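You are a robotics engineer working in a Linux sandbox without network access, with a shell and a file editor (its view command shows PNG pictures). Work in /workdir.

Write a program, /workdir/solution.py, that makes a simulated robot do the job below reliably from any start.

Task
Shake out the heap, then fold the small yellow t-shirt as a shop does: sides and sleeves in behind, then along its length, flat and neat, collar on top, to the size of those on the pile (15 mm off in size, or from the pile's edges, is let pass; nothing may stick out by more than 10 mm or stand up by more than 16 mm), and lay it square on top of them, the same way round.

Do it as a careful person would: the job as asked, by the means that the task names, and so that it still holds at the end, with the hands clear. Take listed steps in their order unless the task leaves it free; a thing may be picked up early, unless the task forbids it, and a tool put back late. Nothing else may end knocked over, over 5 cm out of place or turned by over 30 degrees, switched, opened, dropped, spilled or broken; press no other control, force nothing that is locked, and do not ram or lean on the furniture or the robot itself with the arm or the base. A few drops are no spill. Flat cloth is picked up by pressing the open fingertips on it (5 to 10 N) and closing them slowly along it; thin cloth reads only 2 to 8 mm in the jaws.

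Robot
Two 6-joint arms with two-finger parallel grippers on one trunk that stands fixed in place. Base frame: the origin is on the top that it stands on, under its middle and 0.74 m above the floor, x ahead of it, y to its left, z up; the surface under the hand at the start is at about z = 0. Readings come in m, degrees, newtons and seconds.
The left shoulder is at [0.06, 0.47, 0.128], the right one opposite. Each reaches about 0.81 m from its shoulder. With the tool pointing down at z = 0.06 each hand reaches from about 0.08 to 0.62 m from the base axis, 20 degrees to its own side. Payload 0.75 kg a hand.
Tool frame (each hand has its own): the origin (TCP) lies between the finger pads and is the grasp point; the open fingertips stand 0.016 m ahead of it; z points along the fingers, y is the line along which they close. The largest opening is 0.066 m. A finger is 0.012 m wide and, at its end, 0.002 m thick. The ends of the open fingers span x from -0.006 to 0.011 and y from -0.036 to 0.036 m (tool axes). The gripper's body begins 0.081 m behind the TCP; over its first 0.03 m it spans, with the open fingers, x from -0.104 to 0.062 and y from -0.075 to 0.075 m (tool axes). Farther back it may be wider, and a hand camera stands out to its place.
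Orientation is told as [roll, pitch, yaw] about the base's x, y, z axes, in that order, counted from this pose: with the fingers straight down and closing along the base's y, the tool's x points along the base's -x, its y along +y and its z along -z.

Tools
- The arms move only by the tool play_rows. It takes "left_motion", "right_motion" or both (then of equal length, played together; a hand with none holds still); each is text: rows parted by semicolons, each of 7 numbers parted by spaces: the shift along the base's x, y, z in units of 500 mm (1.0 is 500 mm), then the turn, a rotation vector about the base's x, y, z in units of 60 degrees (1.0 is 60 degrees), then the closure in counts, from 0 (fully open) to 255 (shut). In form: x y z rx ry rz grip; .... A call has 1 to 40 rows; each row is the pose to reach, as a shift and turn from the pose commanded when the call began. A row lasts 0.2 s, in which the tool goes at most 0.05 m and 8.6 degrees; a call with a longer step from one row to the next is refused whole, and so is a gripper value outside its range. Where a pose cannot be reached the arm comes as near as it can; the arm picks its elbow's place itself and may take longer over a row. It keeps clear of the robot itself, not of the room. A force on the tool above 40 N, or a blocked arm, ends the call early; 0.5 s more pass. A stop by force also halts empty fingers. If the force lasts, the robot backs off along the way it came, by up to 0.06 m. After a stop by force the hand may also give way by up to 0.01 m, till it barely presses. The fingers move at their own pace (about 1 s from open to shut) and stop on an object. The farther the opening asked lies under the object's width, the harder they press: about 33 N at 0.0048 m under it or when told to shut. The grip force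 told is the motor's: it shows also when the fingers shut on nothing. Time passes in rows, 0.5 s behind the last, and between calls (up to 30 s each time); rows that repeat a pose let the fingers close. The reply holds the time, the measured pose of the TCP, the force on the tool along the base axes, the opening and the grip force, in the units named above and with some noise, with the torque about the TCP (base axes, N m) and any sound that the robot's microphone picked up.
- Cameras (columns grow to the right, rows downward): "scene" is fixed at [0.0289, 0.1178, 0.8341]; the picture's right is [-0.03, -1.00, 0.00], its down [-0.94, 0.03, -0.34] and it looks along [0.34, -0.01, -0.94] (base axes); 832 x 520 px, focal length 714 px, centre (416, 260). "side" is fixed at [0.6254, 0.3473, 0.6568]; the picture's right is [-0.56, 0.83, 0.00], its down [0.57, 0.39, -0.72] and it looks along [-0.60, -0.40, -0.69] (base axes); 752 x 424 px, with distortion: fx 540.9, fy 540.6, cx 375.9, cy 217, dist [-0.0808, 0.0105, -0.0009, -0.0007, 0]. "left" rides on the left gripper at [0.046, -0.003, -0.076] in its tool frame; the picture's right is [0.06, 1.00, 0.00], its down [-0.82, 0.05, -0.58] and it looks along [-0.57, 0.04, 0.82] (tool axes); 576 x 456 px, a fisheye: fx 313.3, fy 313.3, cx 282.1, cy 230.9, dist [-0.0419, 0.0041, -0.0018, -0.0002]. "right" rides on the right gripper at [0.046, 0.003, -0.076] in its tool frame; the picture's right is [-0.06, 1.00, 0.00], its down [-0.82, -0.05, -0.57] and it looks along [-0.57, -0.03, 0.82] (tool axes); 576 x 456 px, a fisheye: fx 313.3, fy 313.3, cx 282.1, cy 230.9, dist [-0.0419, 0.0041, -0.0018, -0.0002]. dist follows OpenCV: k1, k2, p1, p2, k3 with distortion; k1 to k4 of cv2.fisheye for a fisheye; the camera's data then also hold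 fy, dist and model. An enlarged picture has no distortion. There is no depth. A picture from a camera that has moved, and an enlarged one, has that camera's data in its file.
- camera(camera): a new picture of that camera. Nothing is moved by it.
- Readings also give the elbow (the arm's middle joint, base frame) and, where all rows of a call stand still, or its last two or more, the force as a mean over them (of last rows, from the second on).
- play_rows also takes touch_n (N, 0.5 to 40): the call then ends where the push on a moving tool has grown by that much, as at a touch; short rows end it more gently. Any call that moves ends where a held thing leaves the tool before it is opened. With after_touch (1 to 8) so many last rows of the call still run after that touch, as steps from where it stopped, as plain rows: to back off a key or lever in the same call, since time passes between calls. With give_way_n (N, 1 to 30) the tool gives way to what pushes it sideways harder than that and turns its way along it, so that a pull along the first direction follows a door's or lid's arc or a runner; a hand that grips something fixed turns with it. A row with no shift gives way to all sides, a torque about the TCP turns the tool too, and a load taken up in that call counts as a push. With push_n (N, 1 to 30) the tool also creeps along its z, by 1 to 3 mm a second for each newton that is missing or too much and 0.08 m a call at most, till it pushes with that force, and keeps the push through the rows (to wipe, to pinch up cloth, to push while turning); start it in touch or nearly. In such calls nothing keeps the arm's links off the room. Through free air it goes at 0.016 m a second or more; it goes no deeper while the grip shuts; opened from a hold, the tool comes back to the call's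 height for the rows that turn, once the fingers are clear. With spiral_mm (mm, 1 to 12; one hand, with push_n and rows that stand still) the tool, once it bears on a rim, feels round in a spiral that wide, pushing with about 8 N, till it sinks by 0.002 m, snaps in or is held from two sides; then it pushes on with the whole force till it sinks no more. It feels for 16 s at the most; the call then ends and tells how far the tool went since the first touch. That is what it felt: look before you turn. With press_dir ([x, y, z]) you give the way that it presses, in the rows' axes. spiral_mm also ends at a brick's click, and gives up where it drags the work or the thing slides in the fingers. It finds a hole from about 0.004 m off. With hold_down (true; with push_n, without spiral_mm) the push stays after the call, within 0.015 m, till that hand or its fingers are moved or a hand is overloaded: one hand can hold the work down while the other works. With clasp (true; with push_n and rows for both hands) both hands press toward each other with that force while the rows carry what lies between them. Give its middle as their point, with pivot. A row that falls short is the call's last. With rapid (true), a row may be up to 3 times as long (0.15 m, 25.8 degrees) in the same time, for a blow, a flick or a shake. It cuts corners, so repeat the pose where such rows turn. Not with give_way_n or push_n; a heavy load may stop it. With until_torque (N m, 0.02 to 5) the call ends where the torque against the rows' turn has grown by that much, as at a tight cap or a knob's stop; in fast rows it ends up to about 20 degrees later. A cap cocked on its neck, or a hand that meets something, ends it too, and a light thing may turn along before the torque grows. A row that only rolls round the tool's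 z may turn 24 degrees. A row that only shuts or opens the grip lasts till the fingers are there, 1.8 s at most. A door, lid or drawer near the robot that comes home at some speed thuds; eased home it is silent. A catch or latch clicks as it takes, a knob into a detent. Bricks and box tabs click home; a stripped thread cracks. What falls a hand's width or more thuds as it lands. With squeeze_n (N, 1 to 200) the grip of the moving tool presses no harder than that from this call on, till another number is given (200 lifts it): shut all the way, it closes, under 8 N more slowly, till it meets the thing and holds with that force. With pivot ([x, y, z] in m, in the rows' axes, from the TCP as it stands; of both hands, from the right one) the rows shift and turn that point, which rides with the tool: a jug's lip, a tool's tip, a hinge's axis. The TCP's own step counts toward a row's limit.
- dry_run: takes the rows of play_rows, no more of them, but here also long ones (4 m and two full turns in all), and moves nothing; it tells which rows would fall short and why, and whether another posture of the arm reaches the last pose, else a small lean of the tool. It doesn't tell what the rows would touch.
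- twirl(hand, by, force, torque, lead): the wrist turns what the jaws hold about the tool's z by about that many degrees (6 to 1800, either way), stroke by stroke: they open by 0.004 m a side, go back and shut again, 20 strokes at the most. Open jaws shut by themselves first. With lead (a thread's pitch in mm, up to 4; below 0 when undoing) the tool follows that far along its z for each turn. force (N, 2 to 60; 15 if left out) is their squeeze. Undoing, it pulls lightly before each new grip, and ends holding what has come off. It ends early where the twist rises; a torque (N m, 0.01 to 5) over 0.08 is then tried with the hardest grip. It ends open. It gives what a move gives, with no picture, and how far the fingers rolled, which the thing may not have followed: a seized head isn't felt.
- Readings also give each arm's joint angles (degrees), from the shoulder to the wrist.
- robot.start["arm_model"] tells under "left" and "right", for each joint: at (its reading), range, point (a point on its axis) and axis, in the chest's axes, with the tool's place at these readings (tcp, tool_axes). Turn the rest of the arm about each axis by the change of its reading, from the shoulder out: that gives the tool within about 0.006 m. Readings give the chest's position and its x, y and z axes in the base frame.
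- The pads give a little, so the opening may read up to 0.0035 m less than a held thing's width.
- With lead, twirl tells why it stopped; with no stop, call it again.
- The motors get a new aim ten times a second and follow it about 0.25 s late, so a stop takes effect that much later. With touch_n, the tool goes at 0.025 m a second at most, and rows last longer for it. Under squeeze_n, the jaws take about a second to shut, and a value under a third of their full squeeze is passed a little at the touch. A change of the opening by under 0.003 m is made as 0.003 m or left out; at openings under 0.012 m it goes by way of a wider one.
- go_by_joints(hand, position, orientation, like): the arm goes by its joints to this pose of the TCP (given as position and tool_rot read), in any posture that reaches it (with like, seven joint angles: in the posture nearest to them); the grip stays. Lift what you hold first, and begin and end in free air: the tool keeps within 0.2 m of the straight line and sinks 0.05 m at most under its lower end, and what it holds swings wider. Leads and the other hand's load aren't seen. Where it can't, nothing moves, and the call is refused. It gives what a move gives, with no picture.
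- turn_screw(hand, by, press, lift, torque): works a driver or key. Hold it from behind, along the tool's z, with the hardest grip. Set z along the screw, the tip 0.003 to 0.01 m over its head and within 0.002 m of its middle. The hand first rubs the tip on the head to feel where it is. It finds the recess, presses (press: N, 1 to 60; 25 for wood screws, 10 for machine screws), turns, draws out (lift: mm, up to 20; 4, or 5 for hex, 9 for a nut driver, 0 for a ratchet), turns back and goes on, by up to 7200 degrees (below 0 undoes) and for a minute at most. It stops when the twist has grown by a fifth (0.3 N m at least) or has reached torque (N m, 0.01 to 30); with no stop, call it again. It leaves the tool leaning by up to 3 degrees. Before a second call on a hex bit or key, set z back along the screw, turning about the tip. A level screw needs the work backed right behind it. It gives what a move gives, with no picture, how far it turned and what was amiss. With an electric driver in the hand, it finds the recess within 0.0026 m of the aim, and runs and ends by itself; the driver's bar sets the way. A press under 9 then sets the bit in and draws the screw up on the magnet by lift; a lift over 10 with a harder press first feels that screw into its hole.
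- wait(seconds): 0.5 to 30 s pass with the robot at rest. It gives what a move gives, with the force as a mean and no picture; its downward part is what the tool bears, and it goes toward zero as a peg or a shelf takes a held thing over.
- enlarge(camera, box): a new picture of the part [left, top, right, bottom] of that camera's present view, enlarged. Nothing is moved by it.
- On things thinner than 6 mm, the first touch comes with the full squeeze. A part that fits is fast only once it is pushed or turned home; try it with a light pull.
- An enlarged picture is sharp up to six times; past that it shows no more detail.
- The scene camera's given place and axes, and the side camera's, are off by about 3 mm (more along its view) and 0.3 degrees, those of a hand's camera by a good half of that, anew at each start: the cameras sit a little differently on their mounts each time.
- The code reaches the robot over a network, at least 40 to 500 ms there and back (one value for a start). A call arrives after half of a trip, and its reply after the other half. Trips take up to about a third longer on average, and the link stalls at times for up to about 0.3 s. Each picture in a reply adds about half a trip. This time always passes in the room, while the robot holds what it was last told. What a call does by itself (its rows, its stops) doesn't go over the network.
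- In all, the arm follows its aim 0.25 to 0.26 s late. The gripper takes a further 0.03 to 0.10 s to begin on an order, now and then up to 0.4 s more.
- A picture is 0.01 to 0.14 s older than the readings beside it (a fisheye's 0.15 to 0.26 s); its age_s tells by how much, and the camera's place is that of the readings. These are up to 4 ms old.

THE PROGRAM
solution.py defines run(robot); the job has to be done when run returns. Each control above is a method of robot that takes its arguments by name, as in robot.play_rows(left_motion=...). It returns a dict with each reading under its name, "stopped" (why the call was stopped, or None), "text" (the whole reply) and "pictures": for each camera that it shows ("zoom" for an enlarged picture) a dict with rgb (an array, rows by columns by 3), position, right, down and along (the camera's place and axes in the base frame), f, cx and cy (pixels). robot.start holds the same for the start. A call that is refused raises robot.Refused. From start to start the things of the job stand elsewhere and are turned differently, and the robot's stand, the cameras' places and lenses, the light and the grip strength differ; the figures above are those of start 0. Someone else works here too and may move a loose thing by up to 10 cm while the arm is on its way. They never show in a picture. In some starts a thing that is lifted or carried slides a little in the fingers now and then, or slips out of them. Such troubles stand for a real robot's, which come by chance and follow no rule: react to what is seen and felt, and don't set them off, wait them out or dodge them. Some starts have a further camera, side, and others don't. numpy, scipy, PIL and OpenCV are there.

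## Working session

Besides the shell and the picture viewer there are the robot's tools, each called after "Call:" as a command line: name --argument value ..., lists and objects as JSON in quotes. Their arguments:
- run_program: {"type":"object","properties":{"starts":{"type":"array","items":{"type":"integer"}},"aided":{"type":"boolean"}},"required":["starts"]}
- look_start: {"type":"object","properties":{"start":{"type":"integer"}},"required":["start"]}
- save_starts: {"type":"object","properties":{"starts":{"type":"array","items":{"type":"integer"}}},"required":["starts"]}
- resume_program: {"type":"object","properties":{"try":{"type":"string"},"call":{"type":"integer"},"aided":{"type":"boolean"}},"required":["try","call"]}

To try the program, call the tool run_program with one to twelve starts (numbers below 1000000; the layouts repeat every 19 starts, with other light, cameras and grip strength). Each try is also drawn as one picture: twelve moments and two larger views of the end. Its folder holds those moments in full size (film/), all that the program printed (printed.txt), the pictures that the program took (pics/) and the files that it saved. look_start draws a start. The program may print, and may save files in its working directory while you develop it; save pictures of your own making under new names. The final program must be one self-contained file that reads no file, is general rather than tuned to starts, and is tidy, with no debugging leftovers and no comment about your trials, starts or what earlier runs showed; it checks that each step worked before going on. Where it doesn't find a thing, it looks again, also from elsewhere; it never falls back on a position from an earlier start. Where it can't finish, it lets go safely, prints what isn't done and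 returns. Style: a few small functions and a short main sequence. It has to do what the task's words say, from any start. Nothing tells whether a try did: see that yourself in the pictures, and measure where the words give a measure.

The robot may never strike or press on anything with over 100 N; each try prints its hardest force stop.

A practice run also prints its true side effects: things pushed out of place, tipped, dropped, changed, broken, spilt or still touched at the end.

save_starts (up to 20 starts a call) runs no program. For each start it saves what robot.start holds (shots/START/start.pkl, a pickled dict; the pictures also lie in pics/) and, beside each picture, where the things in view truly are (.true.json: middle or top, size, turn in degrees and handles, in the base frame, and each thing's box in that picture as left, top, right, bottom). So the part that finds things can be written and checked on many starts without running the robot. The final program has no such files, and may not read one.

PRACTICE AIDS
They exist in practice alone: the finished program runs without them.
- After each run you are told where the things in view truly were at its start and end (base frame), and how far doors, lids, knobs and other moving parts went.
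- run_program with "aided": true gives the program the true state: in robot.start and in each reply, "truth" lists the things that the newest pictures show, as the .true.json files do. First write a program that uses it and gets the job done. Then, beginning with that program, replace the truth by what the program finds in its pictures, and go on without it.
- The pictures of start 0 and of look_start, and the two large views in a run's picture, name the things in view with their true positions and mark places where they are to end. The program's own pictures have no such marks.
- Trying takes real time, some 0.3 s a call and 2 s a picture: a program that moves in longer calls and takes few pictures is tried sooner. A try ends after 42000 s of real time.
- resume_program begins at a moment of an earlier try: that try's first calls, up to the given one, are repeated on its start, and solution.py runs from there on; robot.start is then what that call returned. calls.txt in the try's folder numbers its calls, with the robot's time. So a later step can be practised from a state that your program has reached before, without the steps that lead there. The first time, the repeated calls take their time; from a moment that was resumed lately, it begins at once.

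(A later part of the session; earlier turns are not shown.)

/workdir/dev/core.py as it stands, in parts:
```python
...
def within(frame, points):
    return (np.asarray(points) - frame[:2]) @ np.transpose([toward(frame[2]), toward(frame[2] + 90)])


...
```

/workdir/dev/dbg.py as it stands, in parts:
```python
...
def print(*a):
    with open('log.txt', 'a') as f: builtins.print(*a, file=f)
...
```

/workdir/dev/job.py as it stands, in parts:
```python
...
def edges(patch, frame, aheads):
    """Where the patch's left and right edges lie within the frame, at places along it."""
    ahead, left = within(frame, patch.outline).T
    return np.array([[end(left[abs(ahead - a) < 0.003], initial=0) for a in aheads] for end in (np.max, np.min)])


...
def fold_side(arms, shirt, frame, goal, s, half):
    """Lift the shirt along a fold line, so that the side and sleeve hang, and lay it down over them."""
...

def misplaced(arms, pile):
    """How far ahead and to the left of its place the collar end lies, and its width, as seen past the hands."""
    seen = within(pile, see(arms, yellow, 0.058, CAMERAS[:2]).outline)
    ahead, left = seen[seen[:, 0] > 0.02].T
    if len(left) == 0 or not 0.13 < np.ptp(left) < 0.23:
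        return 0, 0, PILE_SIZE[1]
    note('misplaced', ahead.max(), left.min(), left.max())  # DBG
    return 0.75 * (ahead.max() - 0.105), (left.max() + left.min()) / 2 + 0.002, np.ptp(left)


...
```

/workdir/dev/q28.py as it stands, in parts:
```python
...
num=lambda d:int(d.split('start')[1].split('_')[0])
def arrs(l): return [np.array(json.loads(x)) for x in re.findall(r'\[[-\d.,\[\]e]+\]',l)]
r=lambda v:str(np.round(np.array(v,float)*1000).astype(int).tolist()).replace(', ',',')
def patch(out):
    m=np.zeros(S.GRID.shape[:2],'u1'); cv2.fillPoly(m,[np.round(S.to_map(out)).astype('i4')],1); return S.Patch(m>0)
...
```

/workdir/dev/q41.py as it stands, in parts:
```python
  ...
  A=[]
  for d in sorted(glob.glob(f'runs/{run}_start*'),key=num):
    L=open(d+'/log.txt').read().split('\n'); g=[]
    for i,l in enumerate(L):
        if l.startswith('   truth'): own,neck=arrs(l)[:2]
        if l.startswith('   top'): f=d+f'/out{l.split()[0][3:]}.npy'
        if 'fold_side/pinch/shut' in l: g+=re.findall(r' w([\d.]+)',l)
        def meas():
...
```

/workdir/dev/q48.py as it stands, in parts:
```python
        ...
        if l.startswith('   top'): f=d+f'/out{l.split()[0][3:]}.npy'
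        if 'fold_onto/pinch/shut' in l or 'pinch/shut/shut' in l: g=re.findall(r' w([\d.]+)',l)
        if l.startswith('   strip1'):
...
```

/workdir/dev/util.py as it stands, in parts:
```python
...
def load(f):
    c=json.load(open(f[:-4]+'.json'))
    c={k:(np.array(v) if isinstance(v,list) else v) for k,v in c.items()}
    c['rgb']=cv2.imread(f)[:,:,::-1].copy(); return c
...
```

View /workdir/dev/m1.png

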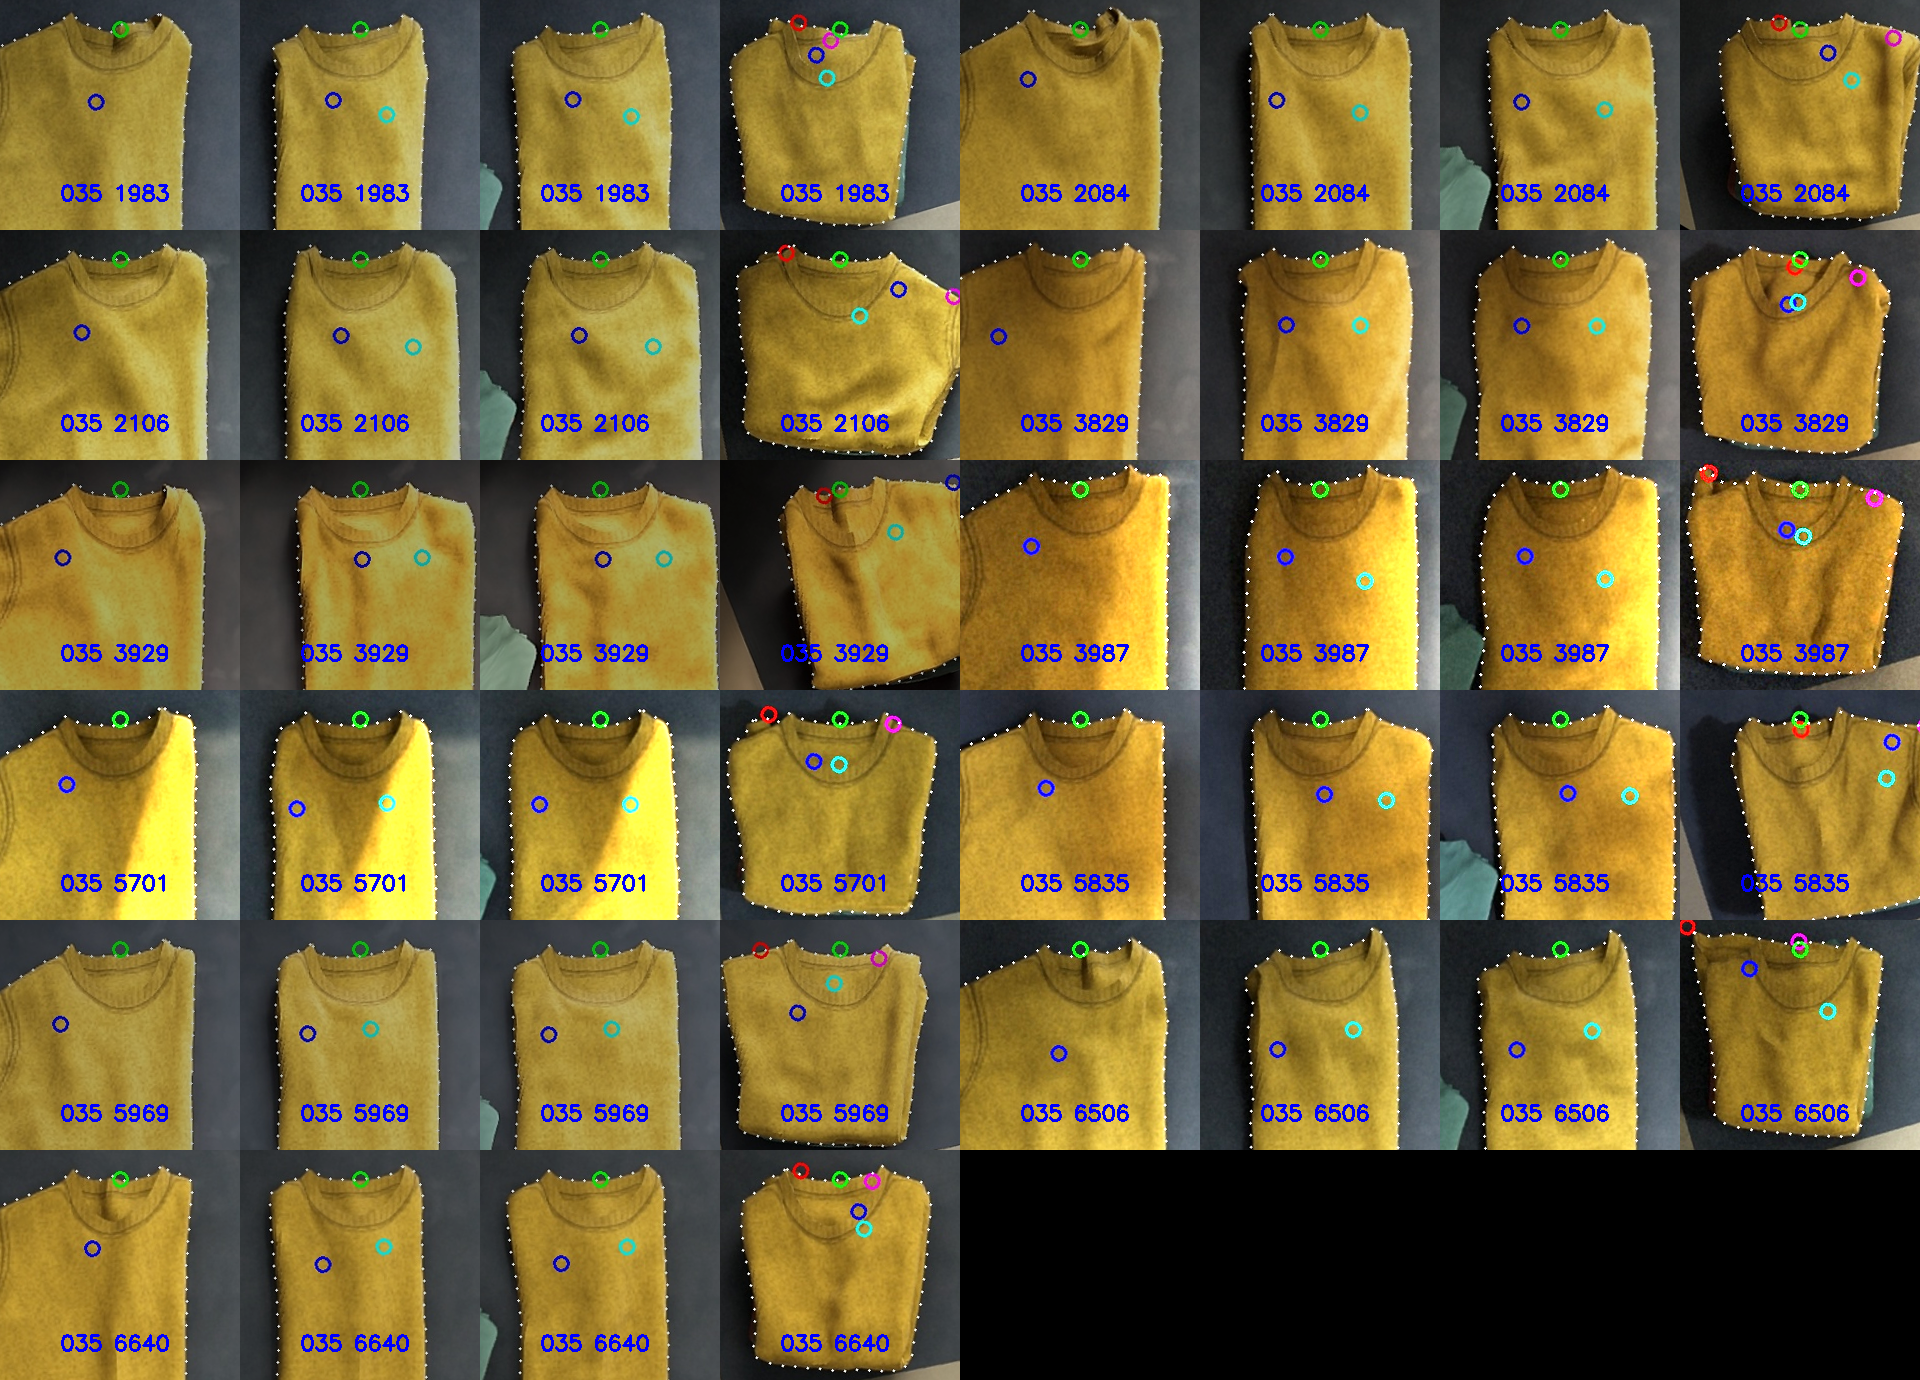

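View /workdir/dev/m.png

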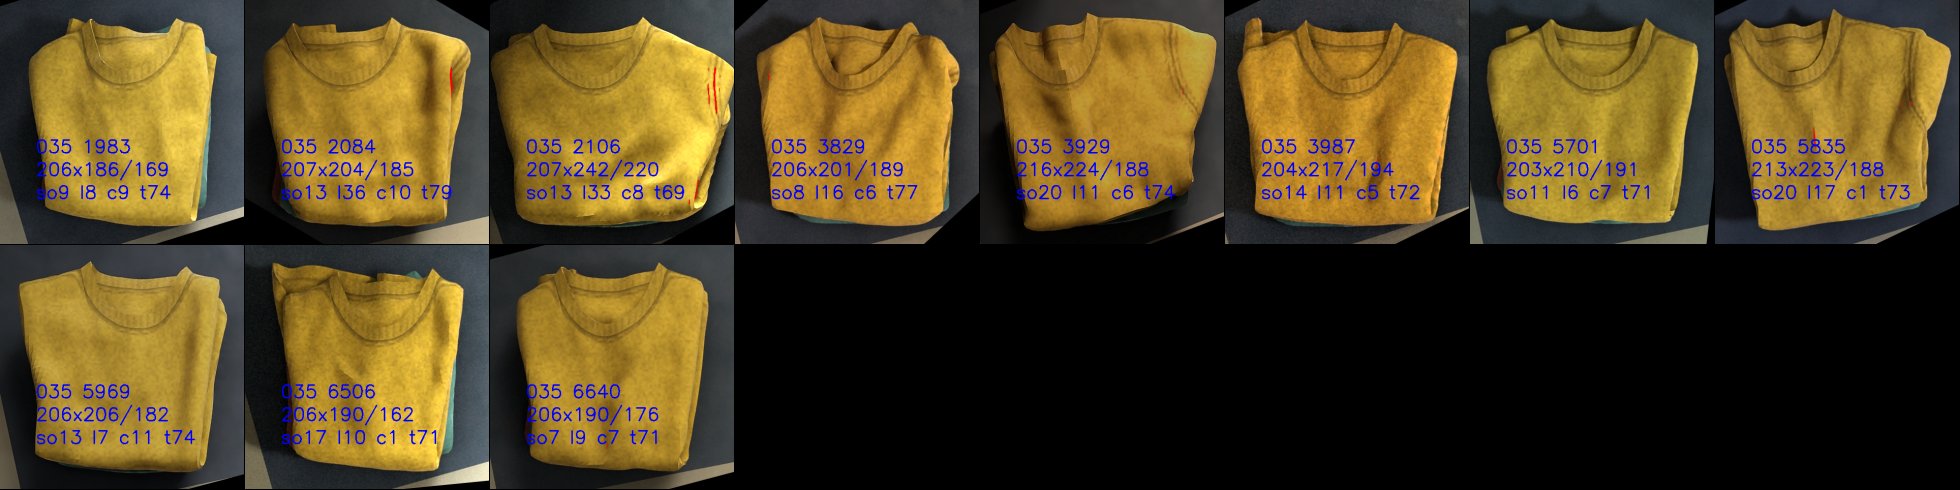

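```bash
cd /workdir; cat > dev/q52.py <<'EOF'
from q28 import *
for run in sys.argv[1:]:
  A=[]
  for d in sorted(glob.glob(f'runs/{run}_start*'),key=num):
    L=open(d+'/log.txt').read().split('\n'); g=[]
    for i,l in enumerate(L):
        if l.startswith('   truth'): own,neck=arrs(l)[:2]
        if l.startswith('   top'): f=d+f'/out{l.split()[0][3:]}.npy'
        if 'fold_side/pinch/shut' in l: g+=re.findall(r' w([\d.]+)',l)
        def meas():
            P=patch(np.load(f)); o=within(fr,own[:,:2]); n=within(fr,neck[:2]); e=S.edges(P,fr,[n[0]-.04,n[0]-.185,n[0]-.345])
            return o,n,e
        if l.startswith('   edge'):
            fr=arrs(l)[0]; o1,n1,e1=meas()
        if l.startswith('   strip '):
            o,n,e=meas(); v=[n1[1],o1[2,1],n[1]-n1[1],o[2,1]-o1[2,1],o[1,1]-o1[1,1],*(e[1]-e1[1]),*e[0],e[0,0]-n[1],o[3,1]]; A.append(v)
            print(run,num(d),'neck1,sl1',r(v[:2]),'moved neck,sleeve,hem',r(v[2:5]),'Redge',r(v[5:8]),'Ledge at',r(v[8:11]),'L',r(v[11]),'sl0',r(v[12]))
  print(run,'mean',r(np.mean(A,0)),'sd',r(np.std(A,0)))
EOF
python3 dev/q52.py 034 035; python3 dev/q41.py 034 | head -12; grep -A22 "^   edge" runs/035_start3929/log.txt | cut -c1-200
```

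```text
034 1983 neck1,sl1 [-1,33] moved neck,sleeve,hem [-8,18,14] Redge [1,5,0] Ledge at [78,81,74] L 88 sl0 -30
034 2106 neck1,sl1 [10,39] moved neck,sleeve,hem [-2,13,-22] Redge [3,-7,-19] Ledge at [82,78,67] L 74 sl0 -45
034 3829 neck1,sl1 [1,60] moved neck,sleeve,hem [1,-10,-9] Redge [-3,-9,-6] Ledge at [71,73,76] L 69 sl0 -43
034 3929 neck1,sl1 [7,43] moved neck,sleeve,hem [1,-92,-37] Redge [-25,-30,-21] Ledge at [71,70,61] L 63 sl0 -28
034 3987 neck1,sl1 [16,62] moved neck,sleeve,hem [-6,-6,-25] Redge [-5,-11,-14] Ledge at [78,80,69] L 68 sl0 -40
034 5701 neck1,sl1 [9,16] moved neck,sleeve,hem [-5,18,-44] Redge [-1,-12,-25] Ledge at [82,77,65] L 78 sl0 -40
034 5835 neck1,sl1 [-2,21] moved neck,sleeve,hem [14,8,-13] Redge [2,-21,-6] Ledge at [74,72,64] L 62 sl0 -53
034 5969 neck1,sl1 [5,49] moved neck,sleeve,hem [-2,4,-11] Redge [2,-4,-3] Ledge at [81,77,72] L 78 sl0 -30
034 6506 neck1,sl1 [19,62] moved neck,sleeve,hem [-1,21,15] Redge [4,1,-5] Ledge at [71,67,69] L 53 sl0 -21
034 6640 neck1,sl1 [2,39] moved neck,sleeve,hem [3,8,-44] Redge [-6,-12,-23] Ledge at [81,79,71] L 76 sl0 -40
034 6782 neck1,sl1 [3,63] moved neck,sleeve,hem [7,16,13] Redge [6,6,6] Ledge at [78,83,77] L 67 sl0 -13
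034 mean [6,44,0,0,-15,-2,-9,-11,77,76,69,70,-35] sd [7,16,6,31,21,8,10,10,4,5,5,9,11]
035 1983 neck1,sl1 [-11,14] moved neck,sleeve,hem [2,6,25] Redge [5,6,10] Ledge at [76,81,76] L 85 sl0 -33
035 2084 neck1,sl1 [6,58] moved neck,sleeve,hem [2,-7,-48] Redge [-8,-13,-23] Ledge at [78,74,70] L 70 sl0 -32
035 2106 neck1,sl1 [12,50] moved neck,sleeve,hem [-3,-22,-38] Redge [-12,-15,-21] Ledge at [83,84,86] L 74 sl0 -44
035 3829 neck1,sl1 [-14,68] moved neck,sleeve,hem [4,-43,-29] Redge [-23,-23,-24] Ledge at [67,70,64] L 77 sl0 -49
035 3929 neck1,sl1 [9,67] moved neck,sleeve,hem [4,-55,-57] Redge [-25,-25,-14] Ledge at [76,72,68] L 63 sl0 -48
035 3987 neck1,sl1 [13,62] moved neck,sleeve,hem [-3,-19,-45] Redge [-12,-19,-30] Ledge at [80,80,66] L 70 sl0 -38
035 5701 neck1,sl1 [2,55] moved neck,sleeve,hem [-1,3,-59] Redge [0,-14,-29] Ledge at [84,77,68] L 84 sl0 -32
035 5835 neck1,sl1 [10,44] moved neck,sleeve,hem [-4,-42,-43] Redge [-33,-27,-20] Ledge at [75,70,64] L 69 sl0 -59
035 5969 neck1,sl1 [-2,58] moved neck,sleeve,hem [-3,-9,-11] Redge [-5,-7,-5] Ledge at [79,80,78] L 84 sl0 -14
035 6506 neck1,sl1 [11,33] moved neck,sleeve,hem [-6,17,16] Redge [5,6,8] Ledge at [80,78,78] L 75 sl0 -26
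035 6640 neck1,sl1 [-8,20] moved neck,sleeve,hem [2,9,-22] Redge [8,-2,-11] Ledge at [84,73,72] L 89 sl0 -31
035 mean [3,48,-1,-15,-28,-9,-12,-14,78,76,72,76,-37] sd [9,18,3,23,27,13,11,13,5,4,6,8,12]
034 1983 neckR1,R2,L [77,68,87] flapR1,R2,L [57,72,62] hemw1 217 w [155,148,145]
034 2106 neckR1,R2,L [88,80,76] flapR1,R2,L [63,60,52] hemw1 210 w [156,158,152]
034 3829 neckR1,R2,L [76,81,68] flapR1,R2,L [54,50,67] hemw1 221 w [149,155,153]
034 3929 neckR1,R2,L [82,108,63] flapR1,R2,L [79,63,79] hemw1 216 w [171,174,157]
034 3987 neckR1,R2,L [91,89,70] flapR1,R2,L [70,60,53] hemw1 203 w [159,164,152]
034 5701 neckR1,R2,L [85,79,78] flapR1,R2,L [79,61,38] hemw1 189 w [157,162,161]
034 5835 neckR1,R2,L [80,92,62] flapR1,R2,L [63,56,81] hemw1 202 w [154,166,138]
034 5969 neckR1,R2,L [82,78,79] flapR1,R2,L [71,63,62] hemw1 208 w [157,154,147]
034 6506 neckR1,R2,L [93,87,54] flapR1,R2,L [70,90,46] hemw1 205 w [141,139,145]
034 6640 neckR1,R2,L [75,83,77] flapR1,R2,L [70,49,56] hemw1 208 w [160,164,164]
034 6782 neckR1,R2,L [78,80,67] flapR1,R2,L [78,84,61] hemw1 216 w [147,149,141]
034 mean [83,84,71,68,64,60,209,155,158,151] sd [6,10,9,8,12,12,9,7,9,8]
   edge [0.515,-0.016,-0.345] 0.009
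#80 218.0s/1603 pinch/touch_down | l [470,60,33] e[-1,2,-5] F[0,0,3] w35.7 | r [158,57,33] e[0,-2,-5] F[0,2,2] w35.3
#81 219.5s/1611 touch_down/settle | l [471,58,14] e[-2,2,-8] F[-9,10,0] w35.7 | r [158,59,14] e[-1,-2,-9] F[0,8,5] w35.7
#82 221.8s/1638 touch_down/settle | l [471,58,3] e[0,-1,1] F[2,-2,10] w35.3 | r [158,59,3] e[-1,-1,3] F[2,6,8] w35.7
#83 224.1s/1662 touch_down/settle | l [471,58,3] e[0,-1,2] F[3,-4,8] w35.7 | r [158,59,3] e[0,-2,3] F[-2,-11,9] w35.0
   settle left 4.477 4.787 [4.858,-6.953] [0.003,0.526] [0.146,-0.733]
   settle right 5.491 5.513 [6.088,-6.784] [0.0,0.034] [-0.071,-1.563]
#84 226.6s/1693 fold_side/pinch/shut | l [471,58,3] e[-2,-2,0] F[-7,7,10] w3.4 | r [158,59,3] e[-1,2,1] F[2,8,9] w2.3
#85 229.1s/1722 fold_side | l [472,-40,183] e[0,2,-38] F[3,-3,-3] w3.4 | r [156,-43,184] e[-1,3,-14] F[1,13,3] w2.3
#86 231.4s/1744 fold_side | l [472,-97,180] e[-2,-2,-9] F[-2,1,2] w3.4 | r [156,-101,157] e[1,-1,0] F[1,1,3] w2.3
#87 233.6s/1766 fold_side | l [476,-36,87] e[-3,1,-14] F[-10,9,-2] w3.4 | r [153,-40,78] e[1,-4,-4] F[-2,-10,0] w2.3
#88 235.1s/1781 fold_side | l [477,4,51] e[-4,3,-30] F[11,-11,-2] w3.4 | r [154,6,41] e[1,-5,-4] F[-1,-12,0] w2.3
#89 236.7s/1797 fold_side | l [478,44,47] e[-5,3,-28] F[10,-8,-3] w3.4 | r [153,49,22] e[2,-3,-3] F[-1,-5,1] w2.3
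#90 238.5s/1812 fold_side/fold_side/let_go | l [478,44,47] e[-5,3,-28] F[5,-4,-4] w20.5 | r [153,49,22] e[2,-3,-4] F[1,8,1] w20.1
#91 240.0s/1823 fold_side | l [479,66,91] e[-4,3,-31] F[3,0,-4] w20.5 | r [153,69,67] e[2,-5,-22] F[1,0,-3] w20.1
#92 244.3s/1826 fold_side/park | l [280,470,200] e[2,-1,-9] F[6,-1,1] w20.5 | r [200,-300,200] e[1,1,-2] F[3,4,2] w20.1
#93 245.5s/1826 fold_side/fold_side/park/jump | l [280,470,200] e[-1,0,-7] F[1,0,-3] w20.5
#94 246.6s/1827 fold_side/fold_side/park/jump | r [200,-300,200] e[0,1,-3] F[3,4,2] w20.1
   truth [[0.135,-0.011,0.002],[0.146,-0.07,0.002],[0.441,-0.004,0.002],[0.442,-0.064,0.005]] neck [0.511,-0.003,0.002] open 0.53 top 0.024
   top08 (call 95) scene
   strip [0.314,-0.026,-0.712] [0.406,0.18] 0.156 0.173 0.178
   profile [[0.088,-0.089],[0.085,-0.088],[0.083,-0.087],[0.081,-0.086],[0.076,-0.078]] neck [0.196,0.025] own [[-0.18,0.012],[-0.168,-0.046],[0.126,0.023],[0.128,-0.037]]
   lopsided 0.02 4.0 76.0
```

```bash
cd /workdir; cat > dev/q53.py <<'EOF'
from q28 import *
A=[]
for run in sys.argv[1:]:
  for d in sorted(glob.glob(f'runs/{run}_start*'),key=num):
    L=open(d+'/log.txt').read().split('\n'); ws=[]; g=''
    for i,l in enumerate(L):
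        if l.startswith('   truth'): own,neck=arrs(l)[:2]
        if l.startswith('   top'): f=d+f'/out{l.split()[0][3:]}.npy'
        if 'fold_onto/pinch/shut' in l: g=re.findall(r' w([\d.]+)',l)
        def meas():
            P=patch(np.load(f)); fr=arrs(l)[0]; o=within(fr,own[:,:2]); n=within(fr,neck[:2]); e=S.edges(P,fr,n[0]-np.arange(.02,.08,.005))
            return np.array([n[1]-e[1].min(),e[0].max()-n[1]]),o,n
        if l.startswith('   strip '): s0,o,n=meas(); ws=[]; sl=[o[2,1]-n[1]+s0[0],n[1]+s0[1]-o[3,1]]
        if l.startswith('   strip1 '): s1=meas()[0]
        if l.startswith('   misplaced'): v=[float(x) for x in l.split()[1:]]; ws.append(v[2]-v[1])
        if l.startswith('   sighted'): pass
        if l.startswith('   packet '):
            p=meas()[0]; A.append([*s0,*s1,*p]); print(run,num(d),'strip',r(s0),'patted',r(s1),'packet',r(p),'W',r(s0.sum()),r(s1.sum()),r(ws),r(p.sum()),'sleeves',r(sl),*g)
A=np.array(A)*1000
print(A.mean(0).round(),np.median(A[:,4:]-A[:,:2],0).round())
EOF
python3 dev/q53.py 035; python3 dev/q53.py 033;  python3 dev/q53.py 031 032
```

```text
035 1983 strip [67,87] patted [72,88] packet [75,111] W 154 160 [179,179] 186 sleeves [94,113] 6.1 6.3
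035 2084 strip [91,71] patted [95,73] packet [124,81] W 162 168 [191,200] 205 sleeves [135,111] 6.9 5.2
035 2106 strip [97,76] patted [99,79] packet [135,105] W 173 178 [] 239 sleeves [116,129] 6.1 5.8
035 3829 strip [92,82] patted [91,87] packet [90,111] W 174 178 [192] 201 sleeves [126,122] 7.2 7.2
035 3929 strip [115,65] patted [117,66] packet [162,62] W 180 183 [220] 224 sleeves [113,127] 6.5 3.8
035 3987 strip [98,74] patted [99,81] packet [104,114] W 172 180 [208] 218 sleeves [133,119] 4.0 4.4
035 5701 strip [74,90] patted [76,91] packet [97,114] W 164 167 [204] 210 sleeves [137,117] 6.0 5.4
035 5835 strip [112,69] patted [115,68] packet [154,69] W 181 182 [221] 223 sleeves [108,135] 6.6 6.6
035 5969 strip [77,85] patted [78,89] packet [87,119] W 162 166 [203] 206 sleeves [129,95] 5.8 6.5
035 6506 strip [78,75] patted [76,83] packet [82,105] W 153 158 [178,190] 187 sleeves [121,108] 6.5 6.5
035 6640 strip [63,91] patted [65,94] packet [91,99] W 154 159 [182,187] 190 sleeves [100,114] 6.4 6.6
[ 88.  79.  89.  82. 109.  99.] [23. 24.]
031 1983 strip [80,83] patted [78,86] packet [79,114] W 163 164 [181,187] 194 sleeves [69,109] 7.1 8.2
031 3829 strip [72,72] patted [74,71] packet [122,72] W 144 145 [182,184] 195 sleeves [82,98] 6.7 7.0
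031 3952 strip [81,64] patted [81,66] packet [105,70] W 144 147 [163,174,171] 174 sleeves [82,97] 5.8 5.8
031 5969 strip [81,68] patted [81,83] packet [85,91] W 149 164 [166,170] 176 sleeves [108,118] 6.5 6.1
031 6506 strip [82,57] patted [82,59] packet [122,56] W 138 141 [167,173] 178 sleeves [115,11] 5.8 7.5
031 6782 strip [68,76] patted [67,84] packet [55,114] W 144 151 [146,158,166] 170 sleeves [75,103] 5.5 7.0
032 1983 strip [56,79] patted [58,86] packet [72,129] W 135 144 [184,194,192] 201 sleeves [108,78] 4.3 6.0
032 1983 strip [46,91] patted [52,98] packet [71,120] W 137 150 [188,187,187] 191 sleeves [122,92] 7.0 8.0
032 2084 strip [77,69] patted [80,72] packet [106,74] W 146 152 [156,156,158,167] 180 sleeves [90,80] 6.7 6.2
032 3987 strip [80,71] patted [78,75] packet [113,80] W 150 153 [187] 193 sleeves [99,95] 6.1 6.1
032 5701 strip [73,89] patted [75,93] packet [84,105] W 162 167 [174,176] 189 sleeves [110,118] 6.0 5.7
032 5701 strip [61,96] patted [63,95] packet [69,111] W 157 158 [160,163,167] 180 sleeves [88,112] 6.9 6.3
032 5835 strip [91,69] patted [93,69] packet [132,66] W 160 162 [196,197] 198 sleeves [90,99] 7.0 6.1
032 5835 strip [89,70] patted [95,69] packet [115,77] W 159 165 [180,189] 192 sleeves [91,124] 5.1 7.8
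032 6103 strip [72,71] patted [69,88] packet [67,114] W 143 156 [180] 181 sleeves [85,94] 5.5 6.7
032 6237 strip [66,76] patted [73,75] packet [106,82] W 142 148 [185] 188 sleeves [125,103] 6.6 7.2
032 6371 strip [102,46] patted [107,48] packet [124,48] W 148 155 [156,167] 172 sleeves [118,104] 6.3 7.2
032 6371 strip [93,49] patted [96,48] packet [117,60] W 141 144 [165,168] 177 sleeves [129,83] 4.8 4.8
032 6782 strip [62,88] patted [66,97] packet [72,128] W 150 162 [177,182] 200 sleeves [127,103] 6.2 6.6
032 6782 strip [69,94] patted [68,99] packet [76,117] W 163 166 [192] 193 sleeves [31,112] 5.9 5.9
032 6897 strip [99,65] patted [104,67] packet [122,65] W 164 171 [175,175] 186 sleeves [82,105] 6.1 4.9
032 6897 strip [64,87] patted [61,98] packet [68,115] W 151 159 [179] 183 sleeves [111,116] 4.8 7.1
032 7042 strip [77,90] patted [77,90] packet [90,96] W 167 167 [176] 186 sleeves [79,140] 8.2 5.7
032 7180 strip [78,74] patted [78,78] packet [91,98] W 152 156 [182,185] 189 sleeves [142,95] 5.9 6.4
032 7180 strip [61,97] patted [63,98] packet [64,135] W 158 161 [172] 198 sleeves [62,93] 6.2 6.6
[75. 76. 77. 80. 93. 93.] [16. 15.]/workdir/dev/q53.py:20: RuntimeWarning: Mean of empty slice.
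  print(A.mean(0).round(),np.median(A[:,4:]-A[:,:2],0).round())
numpy/_core/_methods.py:144: RuntimeWarning: invalid value encountered in scalar divide
  ret = ret.dtype.type(ret / rcount)
Traceback (most recent call last):
  File "/workdir/dev/q53.py", line 20, in <module>
    print(A.mean(0).round(),np.median(A[:,4:]-A[:,:2],0).round())
                                      ~^^^^^^
IndexError: too many indices for array: array is 1-dimensional, but 2 were indexed
```

```bash
cd /workdir; cat > dev/q54.py <<'EOF'
from q28 import *
for run in sys.argv[1:]:
  for d in sorted(glob.glob(f'runs/{run}_start*'),key=num):
    L=open(d+'/log.txt').read().split('\n'); g=[]
    for i,l in enumerate(L):
        if l.startswith('   truth'): own,neck=arrs(l)[:2]
        if l.startswith('   top'): f=d+f'/out{l.split()[0][3:]}.npy'
        if re.match(r'#\d+ \S+ fold_side(/pinch/shut)? \|',l):
            a=arrs(l)
            if 'shut' in l: g=[]
            g.append(np.r_[a[0]+a[1],a[3]+a[4],a[1][2],a[4][2]])
        def meas():
            P=patch(np.load(f)); o=within(fr,own[:,:2]); n=within(fr,neck[:2]); e=S.edges(P,fr,[n[0]-.04,n[0]-.185,n[0]-.345])
            return o,n,e
        if l.startswith('   edge'):
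            fr=arrs(l)[0]; o1,n1,e1=meas()
        if l.startswith('   strip '):
            o,n,e=meas(); g=np.array(g).astype(int); q=g-g[0]
            print(run,num(d),'sl',r(o[2,1]-o1[2,1]),'hem',r(o[1,1]-o1[1,1]),'R',r(e[1]-e1[1]),'sl0',r(o[3,1]),'| lag',g[1,6:].tolist(),'L z',q[1:6,2].tolist(),'y',q[1:6,1].tolist(),'R z',q[1:6,5].tolist())
EOF
python3 dev/q54.py 034 035
```

```text
034 1983 sl 18 hem 14 R [1,5,0] sl0 -30 | lag [-4, -10] L z [-23, -105, -145, -163, -135] y [21, -34, -106, -147, -167] R z [5, -82, -143, -146, -103]
034 2106 sl 13 hem -22 R [3,-7,-19] sl0 -45 | lag [-3, -15] L z [-24, -106, -144, -164, -138] y [23, -30, -104, -147, -166] R z [0, -79, -143, -142, -104]
034 3829 sl -10 hem -9 R [-3,-9,-6] sl0 -43 | lag [-6, -13] L z [-20, -102, -143, -161, -131] y [17, -35, -107, -146, -170] R z [6, -77, -144, -143, -100]
034 3929 sl -92 hem -37 R [-25,-30,-21] sl0 -28 | lag [-7, -11] L z [-20, -101, -143, -159, -129] y [23, -32, -104, -144, -169] R z [6, -79, -143, -143, -101]
034 3987 sl -6 hem -25 R [-5,-11,-14] sl0 -40 | lag [-1, -11] L z [-22, -108, -144, -165, -134] y [22, -29, -105, -145, -165] R z [-4, -89, -145, -146, -107]
034 5701 sl 18 hem -44 R [-1,-12,-25] sl0 -40 | lag [-4, -10] L z [-19, -104, -144, -161, -133] y [23, -30, -106, -144, -167] R z [-9, -88, -149, -151, -110]
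034 5835 sl 8 hem -13 R [2,-21,-6] sl0 -53 | lag [-5, -7] L z [-20, -104, -142, -163, -131] y [19, -33, -107, -148, -170] R z [8, -83, -144, -143, -104]
034 5969 sl 4 hem -11 R [2,-4,-3] sl0 -30 | lag [-9, -7] L z [-12, -99, -136, -155, -126] y [22, -32, -104, -146, -164] R z [8, -83, -146, -144, -102]
034 6506 sl 21 hem 15 R [4,1,-5] sl0 -21 | lag [1, -20] L z [-22, -109, -148, -165, -135] y [21, -33, -107, -145, -170] R z [9, -75, -135, -139, -95]
034 6640 sl 8 hem -44 R [-6,-12,-23] sl0 -40 | lag [-4, -10] L z [-17, -102, -142, -158, -135] y [23, -32, -106, -147, -167] R z [5, -86, -141, -144, -102]
034 6782 sl 16 hem 13 R [6,6,6] sl0 -13 | lag [-4, -7] L z [-22, -104, -144, -165, -136] y [21, -33, -105, -146, -169] R z [2, -87, -148, -146, -104]
035 1983 sl 6 hem 25 R [5,6,10] sl0 -33 | lag [-29, -17] L z [151, 155, 60, 36, 16] y [-97, -157, -95, -54, -11] R z [163, 154, 70, 34, 13]
035 2084 sl -7 hem -48 R [-8,-13,-23] sl0 -32 | lag [-30, -16] L z [150, 156, 77, 16, 16] y [-96, -152, -95, -48, -10] R z [164, 155, 73, 33, 16]
035 2106 sl -22 hem -38 R [-12,-15,-21] sl0 -44 | lag [-30, -22] L z [150, 156, 76, 18, 16] y [-102, -153, -97, -52, -12] R z [158, 156, 72, 31, 14]
035 3829 sl -43 hem -29 R [-23,-23,-24] sl0 -49 | lag [-34, -17] L z [146, 160, 82, 14, 17] y [-96, -156, -97, -50, -13] R z [163, 154, 72, 31, 15]
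035 3929 sl -55 hem -57 R [-25,-25,-14] sl0 -48 | lag [-38, -14] L z [142, 168, 70, 18, 16] y [-94, -155, -91, -49, -9] R z [166, 153, 70, 33, 15]
035 3987 sl -19 hem -45 R [-12,-19,-30] sl0 -38 | lag [-34, -21] L z [146, 158, 82, 13, 17] y [-99, -155, -99, -50, -13] R z [159, 153, 71, 33, 14]
035 5701 sl 3 hem -59 R [0,-14,-29] sl0 -32 | lag [-28, -19] L z [152, 161, 71, 21, 17] y [-96, -150, -92, -50, -10] R z [161, 156, 72, 33, 13]
035 5835 sl -42 hem -43 R [-33,-27,-20] sl0 -59 | lag [-37, -22] L z [143, 161, 82, 15, 16] y [-99, -159, -100, -52, -16] R z [158, 154, 71, 33, 14]
035 5969 sl -9 hem -11 R [-5,-7,-5] sl0 -14 | lag [-35, -25] L z [145, 164, 73, 19, 17] y [-97, -159, -97, -52, -15] R z [155, 157, 71, 32, 15]
035 6506 sl 17 hem 16 R [5,6,8] sl0 -26 | lag [-32, -23] L z [148, 157, 78, 17, 17] y [-95, -152, -93, -49, -9] R z [157, 154, 73, 33, 15]
035 6640 sl 9 hem -22 R [8,-2,-11] sl0 -31 | lag [-37, -21] L z [143, 164, 74, 21, 17] y [-98, -157, -96, -54, -14] R z [159, 154, 71, 34, 17]
```

```bash
cd /workdir; sed -i "s#if re.match(r'\#\\\\d+ \\\\S+ fold_side(/pinch/shut)? \\\\|',l):#if re.match(r'\#\\\\d+ \\\\S+ (fold_side|.*pinch/shut\\\\S*|.*fold_sides/fold_side) \\\\|',l):#" dev/q54.py; grep -n re.match dev/q54.py; python3 dev/q54.py 034; grep -A22 "^   edge" runs/034_start3929/log.txt | cut -c1-200; ls runs/034_start3929/film runs/035_start3929/film
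```

```text
8:        if re.match(r'#\d+ \S+ (fold_side|.*pinch/shut\S*|.*fold_sides/fold_side) \|',l):
   edge [0.515,-0.012,-0.09] 0.006
#69 174.6s/1669 pinch/touch_down | l [478,63,33] e[-2,0,-6] F[-5,4,1] w35.7 | r [149,59,33] e[-1,-1,-5] F[0,0,2] w35.7
#70 176.1s/1677 touch_down/settle | l [481,63,14] e[-3,3,-9] F[-9,10,0] w35.7 | r [151,60,14] e[-2,-2,-9] F[2,8,5] w36.1
#71 178.4s/1705 touch_down/settle | l [481,63,3] e[0,0,1] F[0,1,9] w35.3 | r [151,60,3] e[-1,-1,2] F[0,4,8] w36.1
#72 180.7s/1733 touch_down/settle | l [481,63,3] e[0,0,2] F[6,-5,9] w35.7 | r [151,60,3] e[0,-1,2] F[-1,-11,8] w35.3
   settle left 3.895 4.687 [4.355,-6.953] [0.002,1.405] [0.431,0.009]
   settle right 4.897 5.019 [6.287,-6.983] [0.0,0.185] [0.181,-1.36]
#73 182.3s/1750 pinch/shut | l [481,63,3] e[-2,3,0] F[-8,9,2] w36.1 | r [151,60,3] e[0,0,0] F[1,8,10] w35.7
   touch 75 [0.479,0.066,0.003] [0.151,0.06,0.003] [1.4,-4.8,-0.1] [0.1,-0.3,0.1]
#76 190.4s/1854 pinch/shut/shut | l [481,63,3] e[-1,-2,-1] F[0,-3,10] w5.7 | r [151,60,3] e[0,0,0] F[0,-2,11] w2.3
   z0 [0.002,0.003]
#78 193.6s/1887 fold_side | l [480,-72,172] e[1,1,-31] F[13,-12,0] w3.0 | r [147,-76,173] e[-1,3,-17] F[2,12,1] w1.9
#79 195.8s/1904 fold_side | l [479,-92,174] e[-1,-2,-17] F[5,-5,1] w3.0 | r [148,-99,160] e[0,0,-5] F[0,0,3] w1.9
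#80 197.7s/1916 fold_side | l [483,-33,95] e[-2,2,-11] F[-8,9,-1] w3.0 | r [145,-39,83] e[1,-5,-8] F[-1,-10,-1] w1.9
#81 199.4s/1929 fold_side | l [484,7,47] e[-4,2,-28] F[13,-10,-2] w3.0 | r [144,9,45] e[1,-5,-9] F[-2,-13,-1] w1.9
#82 200.9s/1940 fold_side | l [487,48,45] e[-4,2,-25] F[10,-8,-2] w3.0 | r [144,51,26] e[2,-5,-10] F[-1,-12,1] w1.9
#84 203.8s/1960 fold_sides/fold_side/let_go | l [487,48,45] e[-4,3,-26] F[11,-9,-2] w20.1 | r [144,51,26] e[1,-4,-11] F[2,7,0] w20.1
#85 205.4s/1968 fold_side | l [486,70,88] e[-6,2,-28] F[2,-2,-4] w20.1 | r [144,72,74] e[1,-5,-25] F[0,4,-2] w20.1
#86 209.7s/1970 fold_side/park | l [280,470,200] e[2,-1,-5] F[5,-1,2] w20.1 | r [200,-300,200] e[1,1,-6] F[2,4,2] w20.1
#87 210.9s/1971 fold_sides/fold_side/park/jump | l [280,470,200] e[0,0,-5] F[2,0,0] w20.1
#88 212.0s/1972 fold_sides/fold_side/park/jump | r [200,-300,200] e[-1,-1,-6] F[1,1,-1] w20.1
   truth [[0.155,-0.029,0.002],[0.167,-0.044,0.002],[0.412,-0.061,0.02],[0.425,-0.04,0.015]] neck [0.514,-0.004,0.002] open 0.53 top 0.037
   top06 (call 89) scene
runs/034_start3929/film:
00_0s.png
01_13s.png
02_38s.png
03_58s.png
04_71s.png
05_93s.png
06_117s.png
07_128s.png
08_153s.png
09_170s.png
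10_212s.png
11_214s.png

runs/035_start3929/film:
00_0s.png
01_20s.png
02_56s.png
03_82s.png
04_102s.png
05_140s.png
06_170s.png
07_213s.png
08_248s.png
09_298s.png
10_368s.png
11_371s.pngTraceback (most recent call last):
  File "/workdir/dev/q54.py", line 11, in <module>
    g.append(np.r_[a[0]+a[1],a[3]+a[4],a[1][2],a[4][2]])
                             ~^^^
IndexError: list index out of range
```

```bash
cd /workdir; cat > dev/q55.py <<'EOF'
from q28 import *
for run in sys.argv[1:]:
  A=[]
  for d in sorted(glob.glob(f'runs/{run}_start*'),key=num):
    L=open(d+'/log.txt').read().split('\n'); si=[]
    for i,l in enumerate(L):
        if l.startswith('   truth'): own,neck=arrs(l)[:2]
        if l.startswith('   sighted'): si=si[-1:]+[arrs(l)[0]]
        if l.startswith('   strip1 '): fr=arrs(l)[0]; o0=within(fr,own[:2,:2])-within(fr,neck[:2]); ln=arrs(l)[1][0]
        if l.startswith('   packet '):
            fr,sz=arrs(l)[:2]; o=within(fr,own[:2,:2]); n=within(fr,neck[:2]); A.append([*n,*o.ravel(),sz[0],*o0[:,0]])
            print(run,num(d),'len',r(ln),r(o0[:,0]),'L',r(sz[0]),'neck',r(n),'hem',r(o),'sighted',r(si))
  print('median',r(np.median(A,0)),r(np.std(A,0)))
EOF
python3 dev/q55.py 035; python3 dev/q55.py 030 031 032 | grep median
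```

```text
035 1983 len 394 [-373,-351] L 207 neck [91,-17] hem [[98,24],[80,-8]] sighted [[2,5],[8,-6]]
035 2084 len 387 [-369,-359] L 207 neck [86,22] hem [[93,43],[79,-71]] sighted [[8,1],[3,-6]]
035 2106 len 389 [-370,-361] L 211 neck [91,16] hem [[97,70],[54,-98]] sighted [[8,4],[19,-5]]
035 3829 len 391 [-357,-360] L 206 neck [90,-11] hem [[82,-5],[72,-68]] sighted [[3,-1],[2,-6]]
035 3929 len 400 [-373,-361] L 215 neck [93,50] hem [[87,65],[99,-79]] sighted [[-6,-3],[1,-11]]
035 3987 len 395 [-376,-358] L 207 neck [81,-6] hem [[98,86],[72,-80]] sighted [[10,2],[23,-8]]
035 5701 len 385 [-375,-366] L 203 neck [94,-9] hem [[100,63],[89,-62]] sighted [[-6,5],[6,0]]
035 5835 len 388 [-373,-365] L 213 neck [98,42] hem [[88,41],[92,-83]] sighted [[4,0],[16,-6]]
035 5969 len 387 [-374,-358] L 206 neck [92,-16] hem [[92,64],[83,-55]] sighted [[6,3],[14,-5]]
035 6506 len 399 [-374,-356] L 205 neck [84,-13] hem [[107,101],[92,-11]] sighted [[-8,-2],[2,-15]]
035 6640 len 389 [-371,-371] L 206 neck [88,-4] hem [[97,35],[86,-36]] sighted [[4,6],[5,-2]]
median [91,-6,97,63,83,-68,207,-373,-360] [5,23,7,28,12,28,3,5,5]
median [93,9,88,30,81,-38,209,-364,-361] [5,20,11,16,6,30,4,5,4]
median [90,7,79,10,70,-26,207,-364,-356] [4,23,11,23,7,22,4,5,8]
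median [92,-3,93,32,80,-28,207,-369,-354] [7,24,20,30,15,19,6,6,7]
```

```bash
cd /workdir; for s in 1983 6640 5701 5969 3829 2084; do grep -E "BOX|^   packet" runs/035_start$s/log.txt | tail -2 | cut -c1-220; done; python3 - <<'EOF'
import json
for t in json.load(open('/workdir/shots/2/pics/000_scene.true.json')):
    if 'shirt' in t['name']: print(t)
EOF
```

```text
   truepile [0.295,0.192,-16.0] under [0.003,0.004] BOX [[-0.104,-0.07],[0.083,-0.079],[0.097,0.052],[-0.087,0.076]] top 0.074
   packet [0.288,0.196,-16.112] [0.207,0.186] [-0.11,-0.092] [0.098,0.094] [0.293,0.194,-15.199]
   truepile [0.293,0.184,-13.0] under [0.003,0.004] BOX [[-0.096,-0.073],[0.084,-0.09],[0.088,0.072],[-0.084,0.072]] top 0.071
   packet [0.293,0.183,-11.016] [0.206,0.19] [-0.099,-0.097] [0.106,0.093] [0.29,0.186,-11.316]
   truepile [0.303,0.193,-18.0] under [0.003,0.004] BOX [[-0.085,-0.093],[0.092,-0.098],[0.084,0.089],[-0.089,0.071]] top 0.071
   packet [0.301,0.189,-11.371] [0.203,0.21] [-0.099,-0.104] [0.109,0.105] [0.298,0.193,-15.503]
   truepile [0.296,0.191,-14.0] under [0.003,0.005] BOX [[-0.093,-0.083],[0.086,-0.094],[0.08,0.095],[-0.088,0.081]] top 0.074
   packet [0.296,0.193,-12.197] [0.206,0.206] [-0.1,-0.1] [0.103,0.107] [0.294,0.192,-14.803]
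   truepile [0.291,0.167,-11.0] under [0.004,0.005] BOX [[-0.093,-0.077],[0.065,-0.089],[0.072,0.098],[-0.08,0.09]] top 0.077
   packet [0.294,0.169,-13.197] [0.206,0.201] [-0.108,-0.099] [0.102,0.102] [0.296,0.164,-10.372]
   truepile [0.292,0.18,-16.0] under [0.002,0.004] BOX [[-0.086,-0.085],[0.081,-0.093],[0.064,0.104],[-0.094,0.063]] top 0.079
   packet [0.296,0.177,-12.79] [0.207,0.205] [-0.102,-0.098] [0.107,0.106] [0.295,0.177,-16.153]Traceback (most recent call last):
  File "<stdin>", line 3, in <module>
TypeError: string indices must be integers, not 'str'
```

```bash
cd /workdir; for d in runs/035_start*; do echo $d $(grep -E "^   strip |^   packet" $d/log.txt | cut -c1-75); done; python3 dev/q22.py 035 6782 | cut -c1-250 | tail -12
```

```text
runs/035_start1983 strip [0.32,0.004,2.546] [0.398,0.154] 0.139 0.148 0.153 packet [0.288,0.196,-16.112] [0.207,0.186] [-0.11,-0.092] [0.098,0.094]
runs/035_start2084 strip [0.319,-0.016,-1.136] [0.39,0.168] 0.157 0.16 0.164 packet [0.296,0.177,-12.79] [0.207,0.205] [-0.102,-0.098] [0.107,0.106]
runs/035_start2106 strip [0.318,-0.014,-0.52] [0.396,0.18] 0.17 0.173 0.178 packet [0.293,0.163,-10.418] [0.211,0.239] [-0.103,-0.132] [0.101,0.11]
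runs/035_start3829 strip [0.326,-0.026,2.71] [0.394,0.174] 0.158 0.166 0.17 packet [0.294,0.169,-13.197] [0.206,0.201] [-0.108,-0.099] [0.102,0.102]
runs/035_start3929 strip [0.314,-0.026,-0.712] [0.406,0.18] 0.156 0.173 0.178 packet [0.297,0.163,-21.481] [0.215,0.224] [-0.1,-0.123] [0.109,0.1] [0.
runs/035_start3987 strip [0.328,-0.015,0.849] [0.404,0.175] 0.165 0.171 0.173 packet [0.295,0.167,-16.171] [0.207,0.218] [-0.104,-0.115] [0.105,0.103]
runs/035_start5701 strip [0.317,-0.006,1.582] [0.39,0.169] 0.16 0.163 0.169 packet [0.301,0.189,-11.371] [0.203,0.21] [-0.099,-0.104] [0.109,0.105]
runs/035_start5835 strip [0.317,-0.026,-0.019] [0.393,0.181] 0.154 0.174 0.18 packet [0.291,0.159,-17.353] [0.213,0.223] [-0.105,-0.12] [0.104,0.103]
runs/035_start5969 strip [0.326,-0.001,-2.339] [0.39,0.164] 0.153 0.16 0.161 packet [0.296,0.193,-12.197] [0.206,0.206] [-0.1,-0.1] [0.103,0.107] [0.
runs/035_start6506 strip [0.327,-0.004,-1.355] [0.408,0.154] 0.141 0.147 0.15 packet [0.294,0.194,-16.547] [0.205,0.19] [-0.111,-0.094] [0.1,0.095] [0
runs/035_start6640 strip [0.318,-0.004,2.989] [0.393,0.157] 0.147 0.149 0.153 packet [0.293,0.183,-11.016] [0.206,0.19] [-0.099,-0.097] [0.106,0.093]
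runs/035_start6782
== 6782 [0]
  201s 07     CAPPED
```

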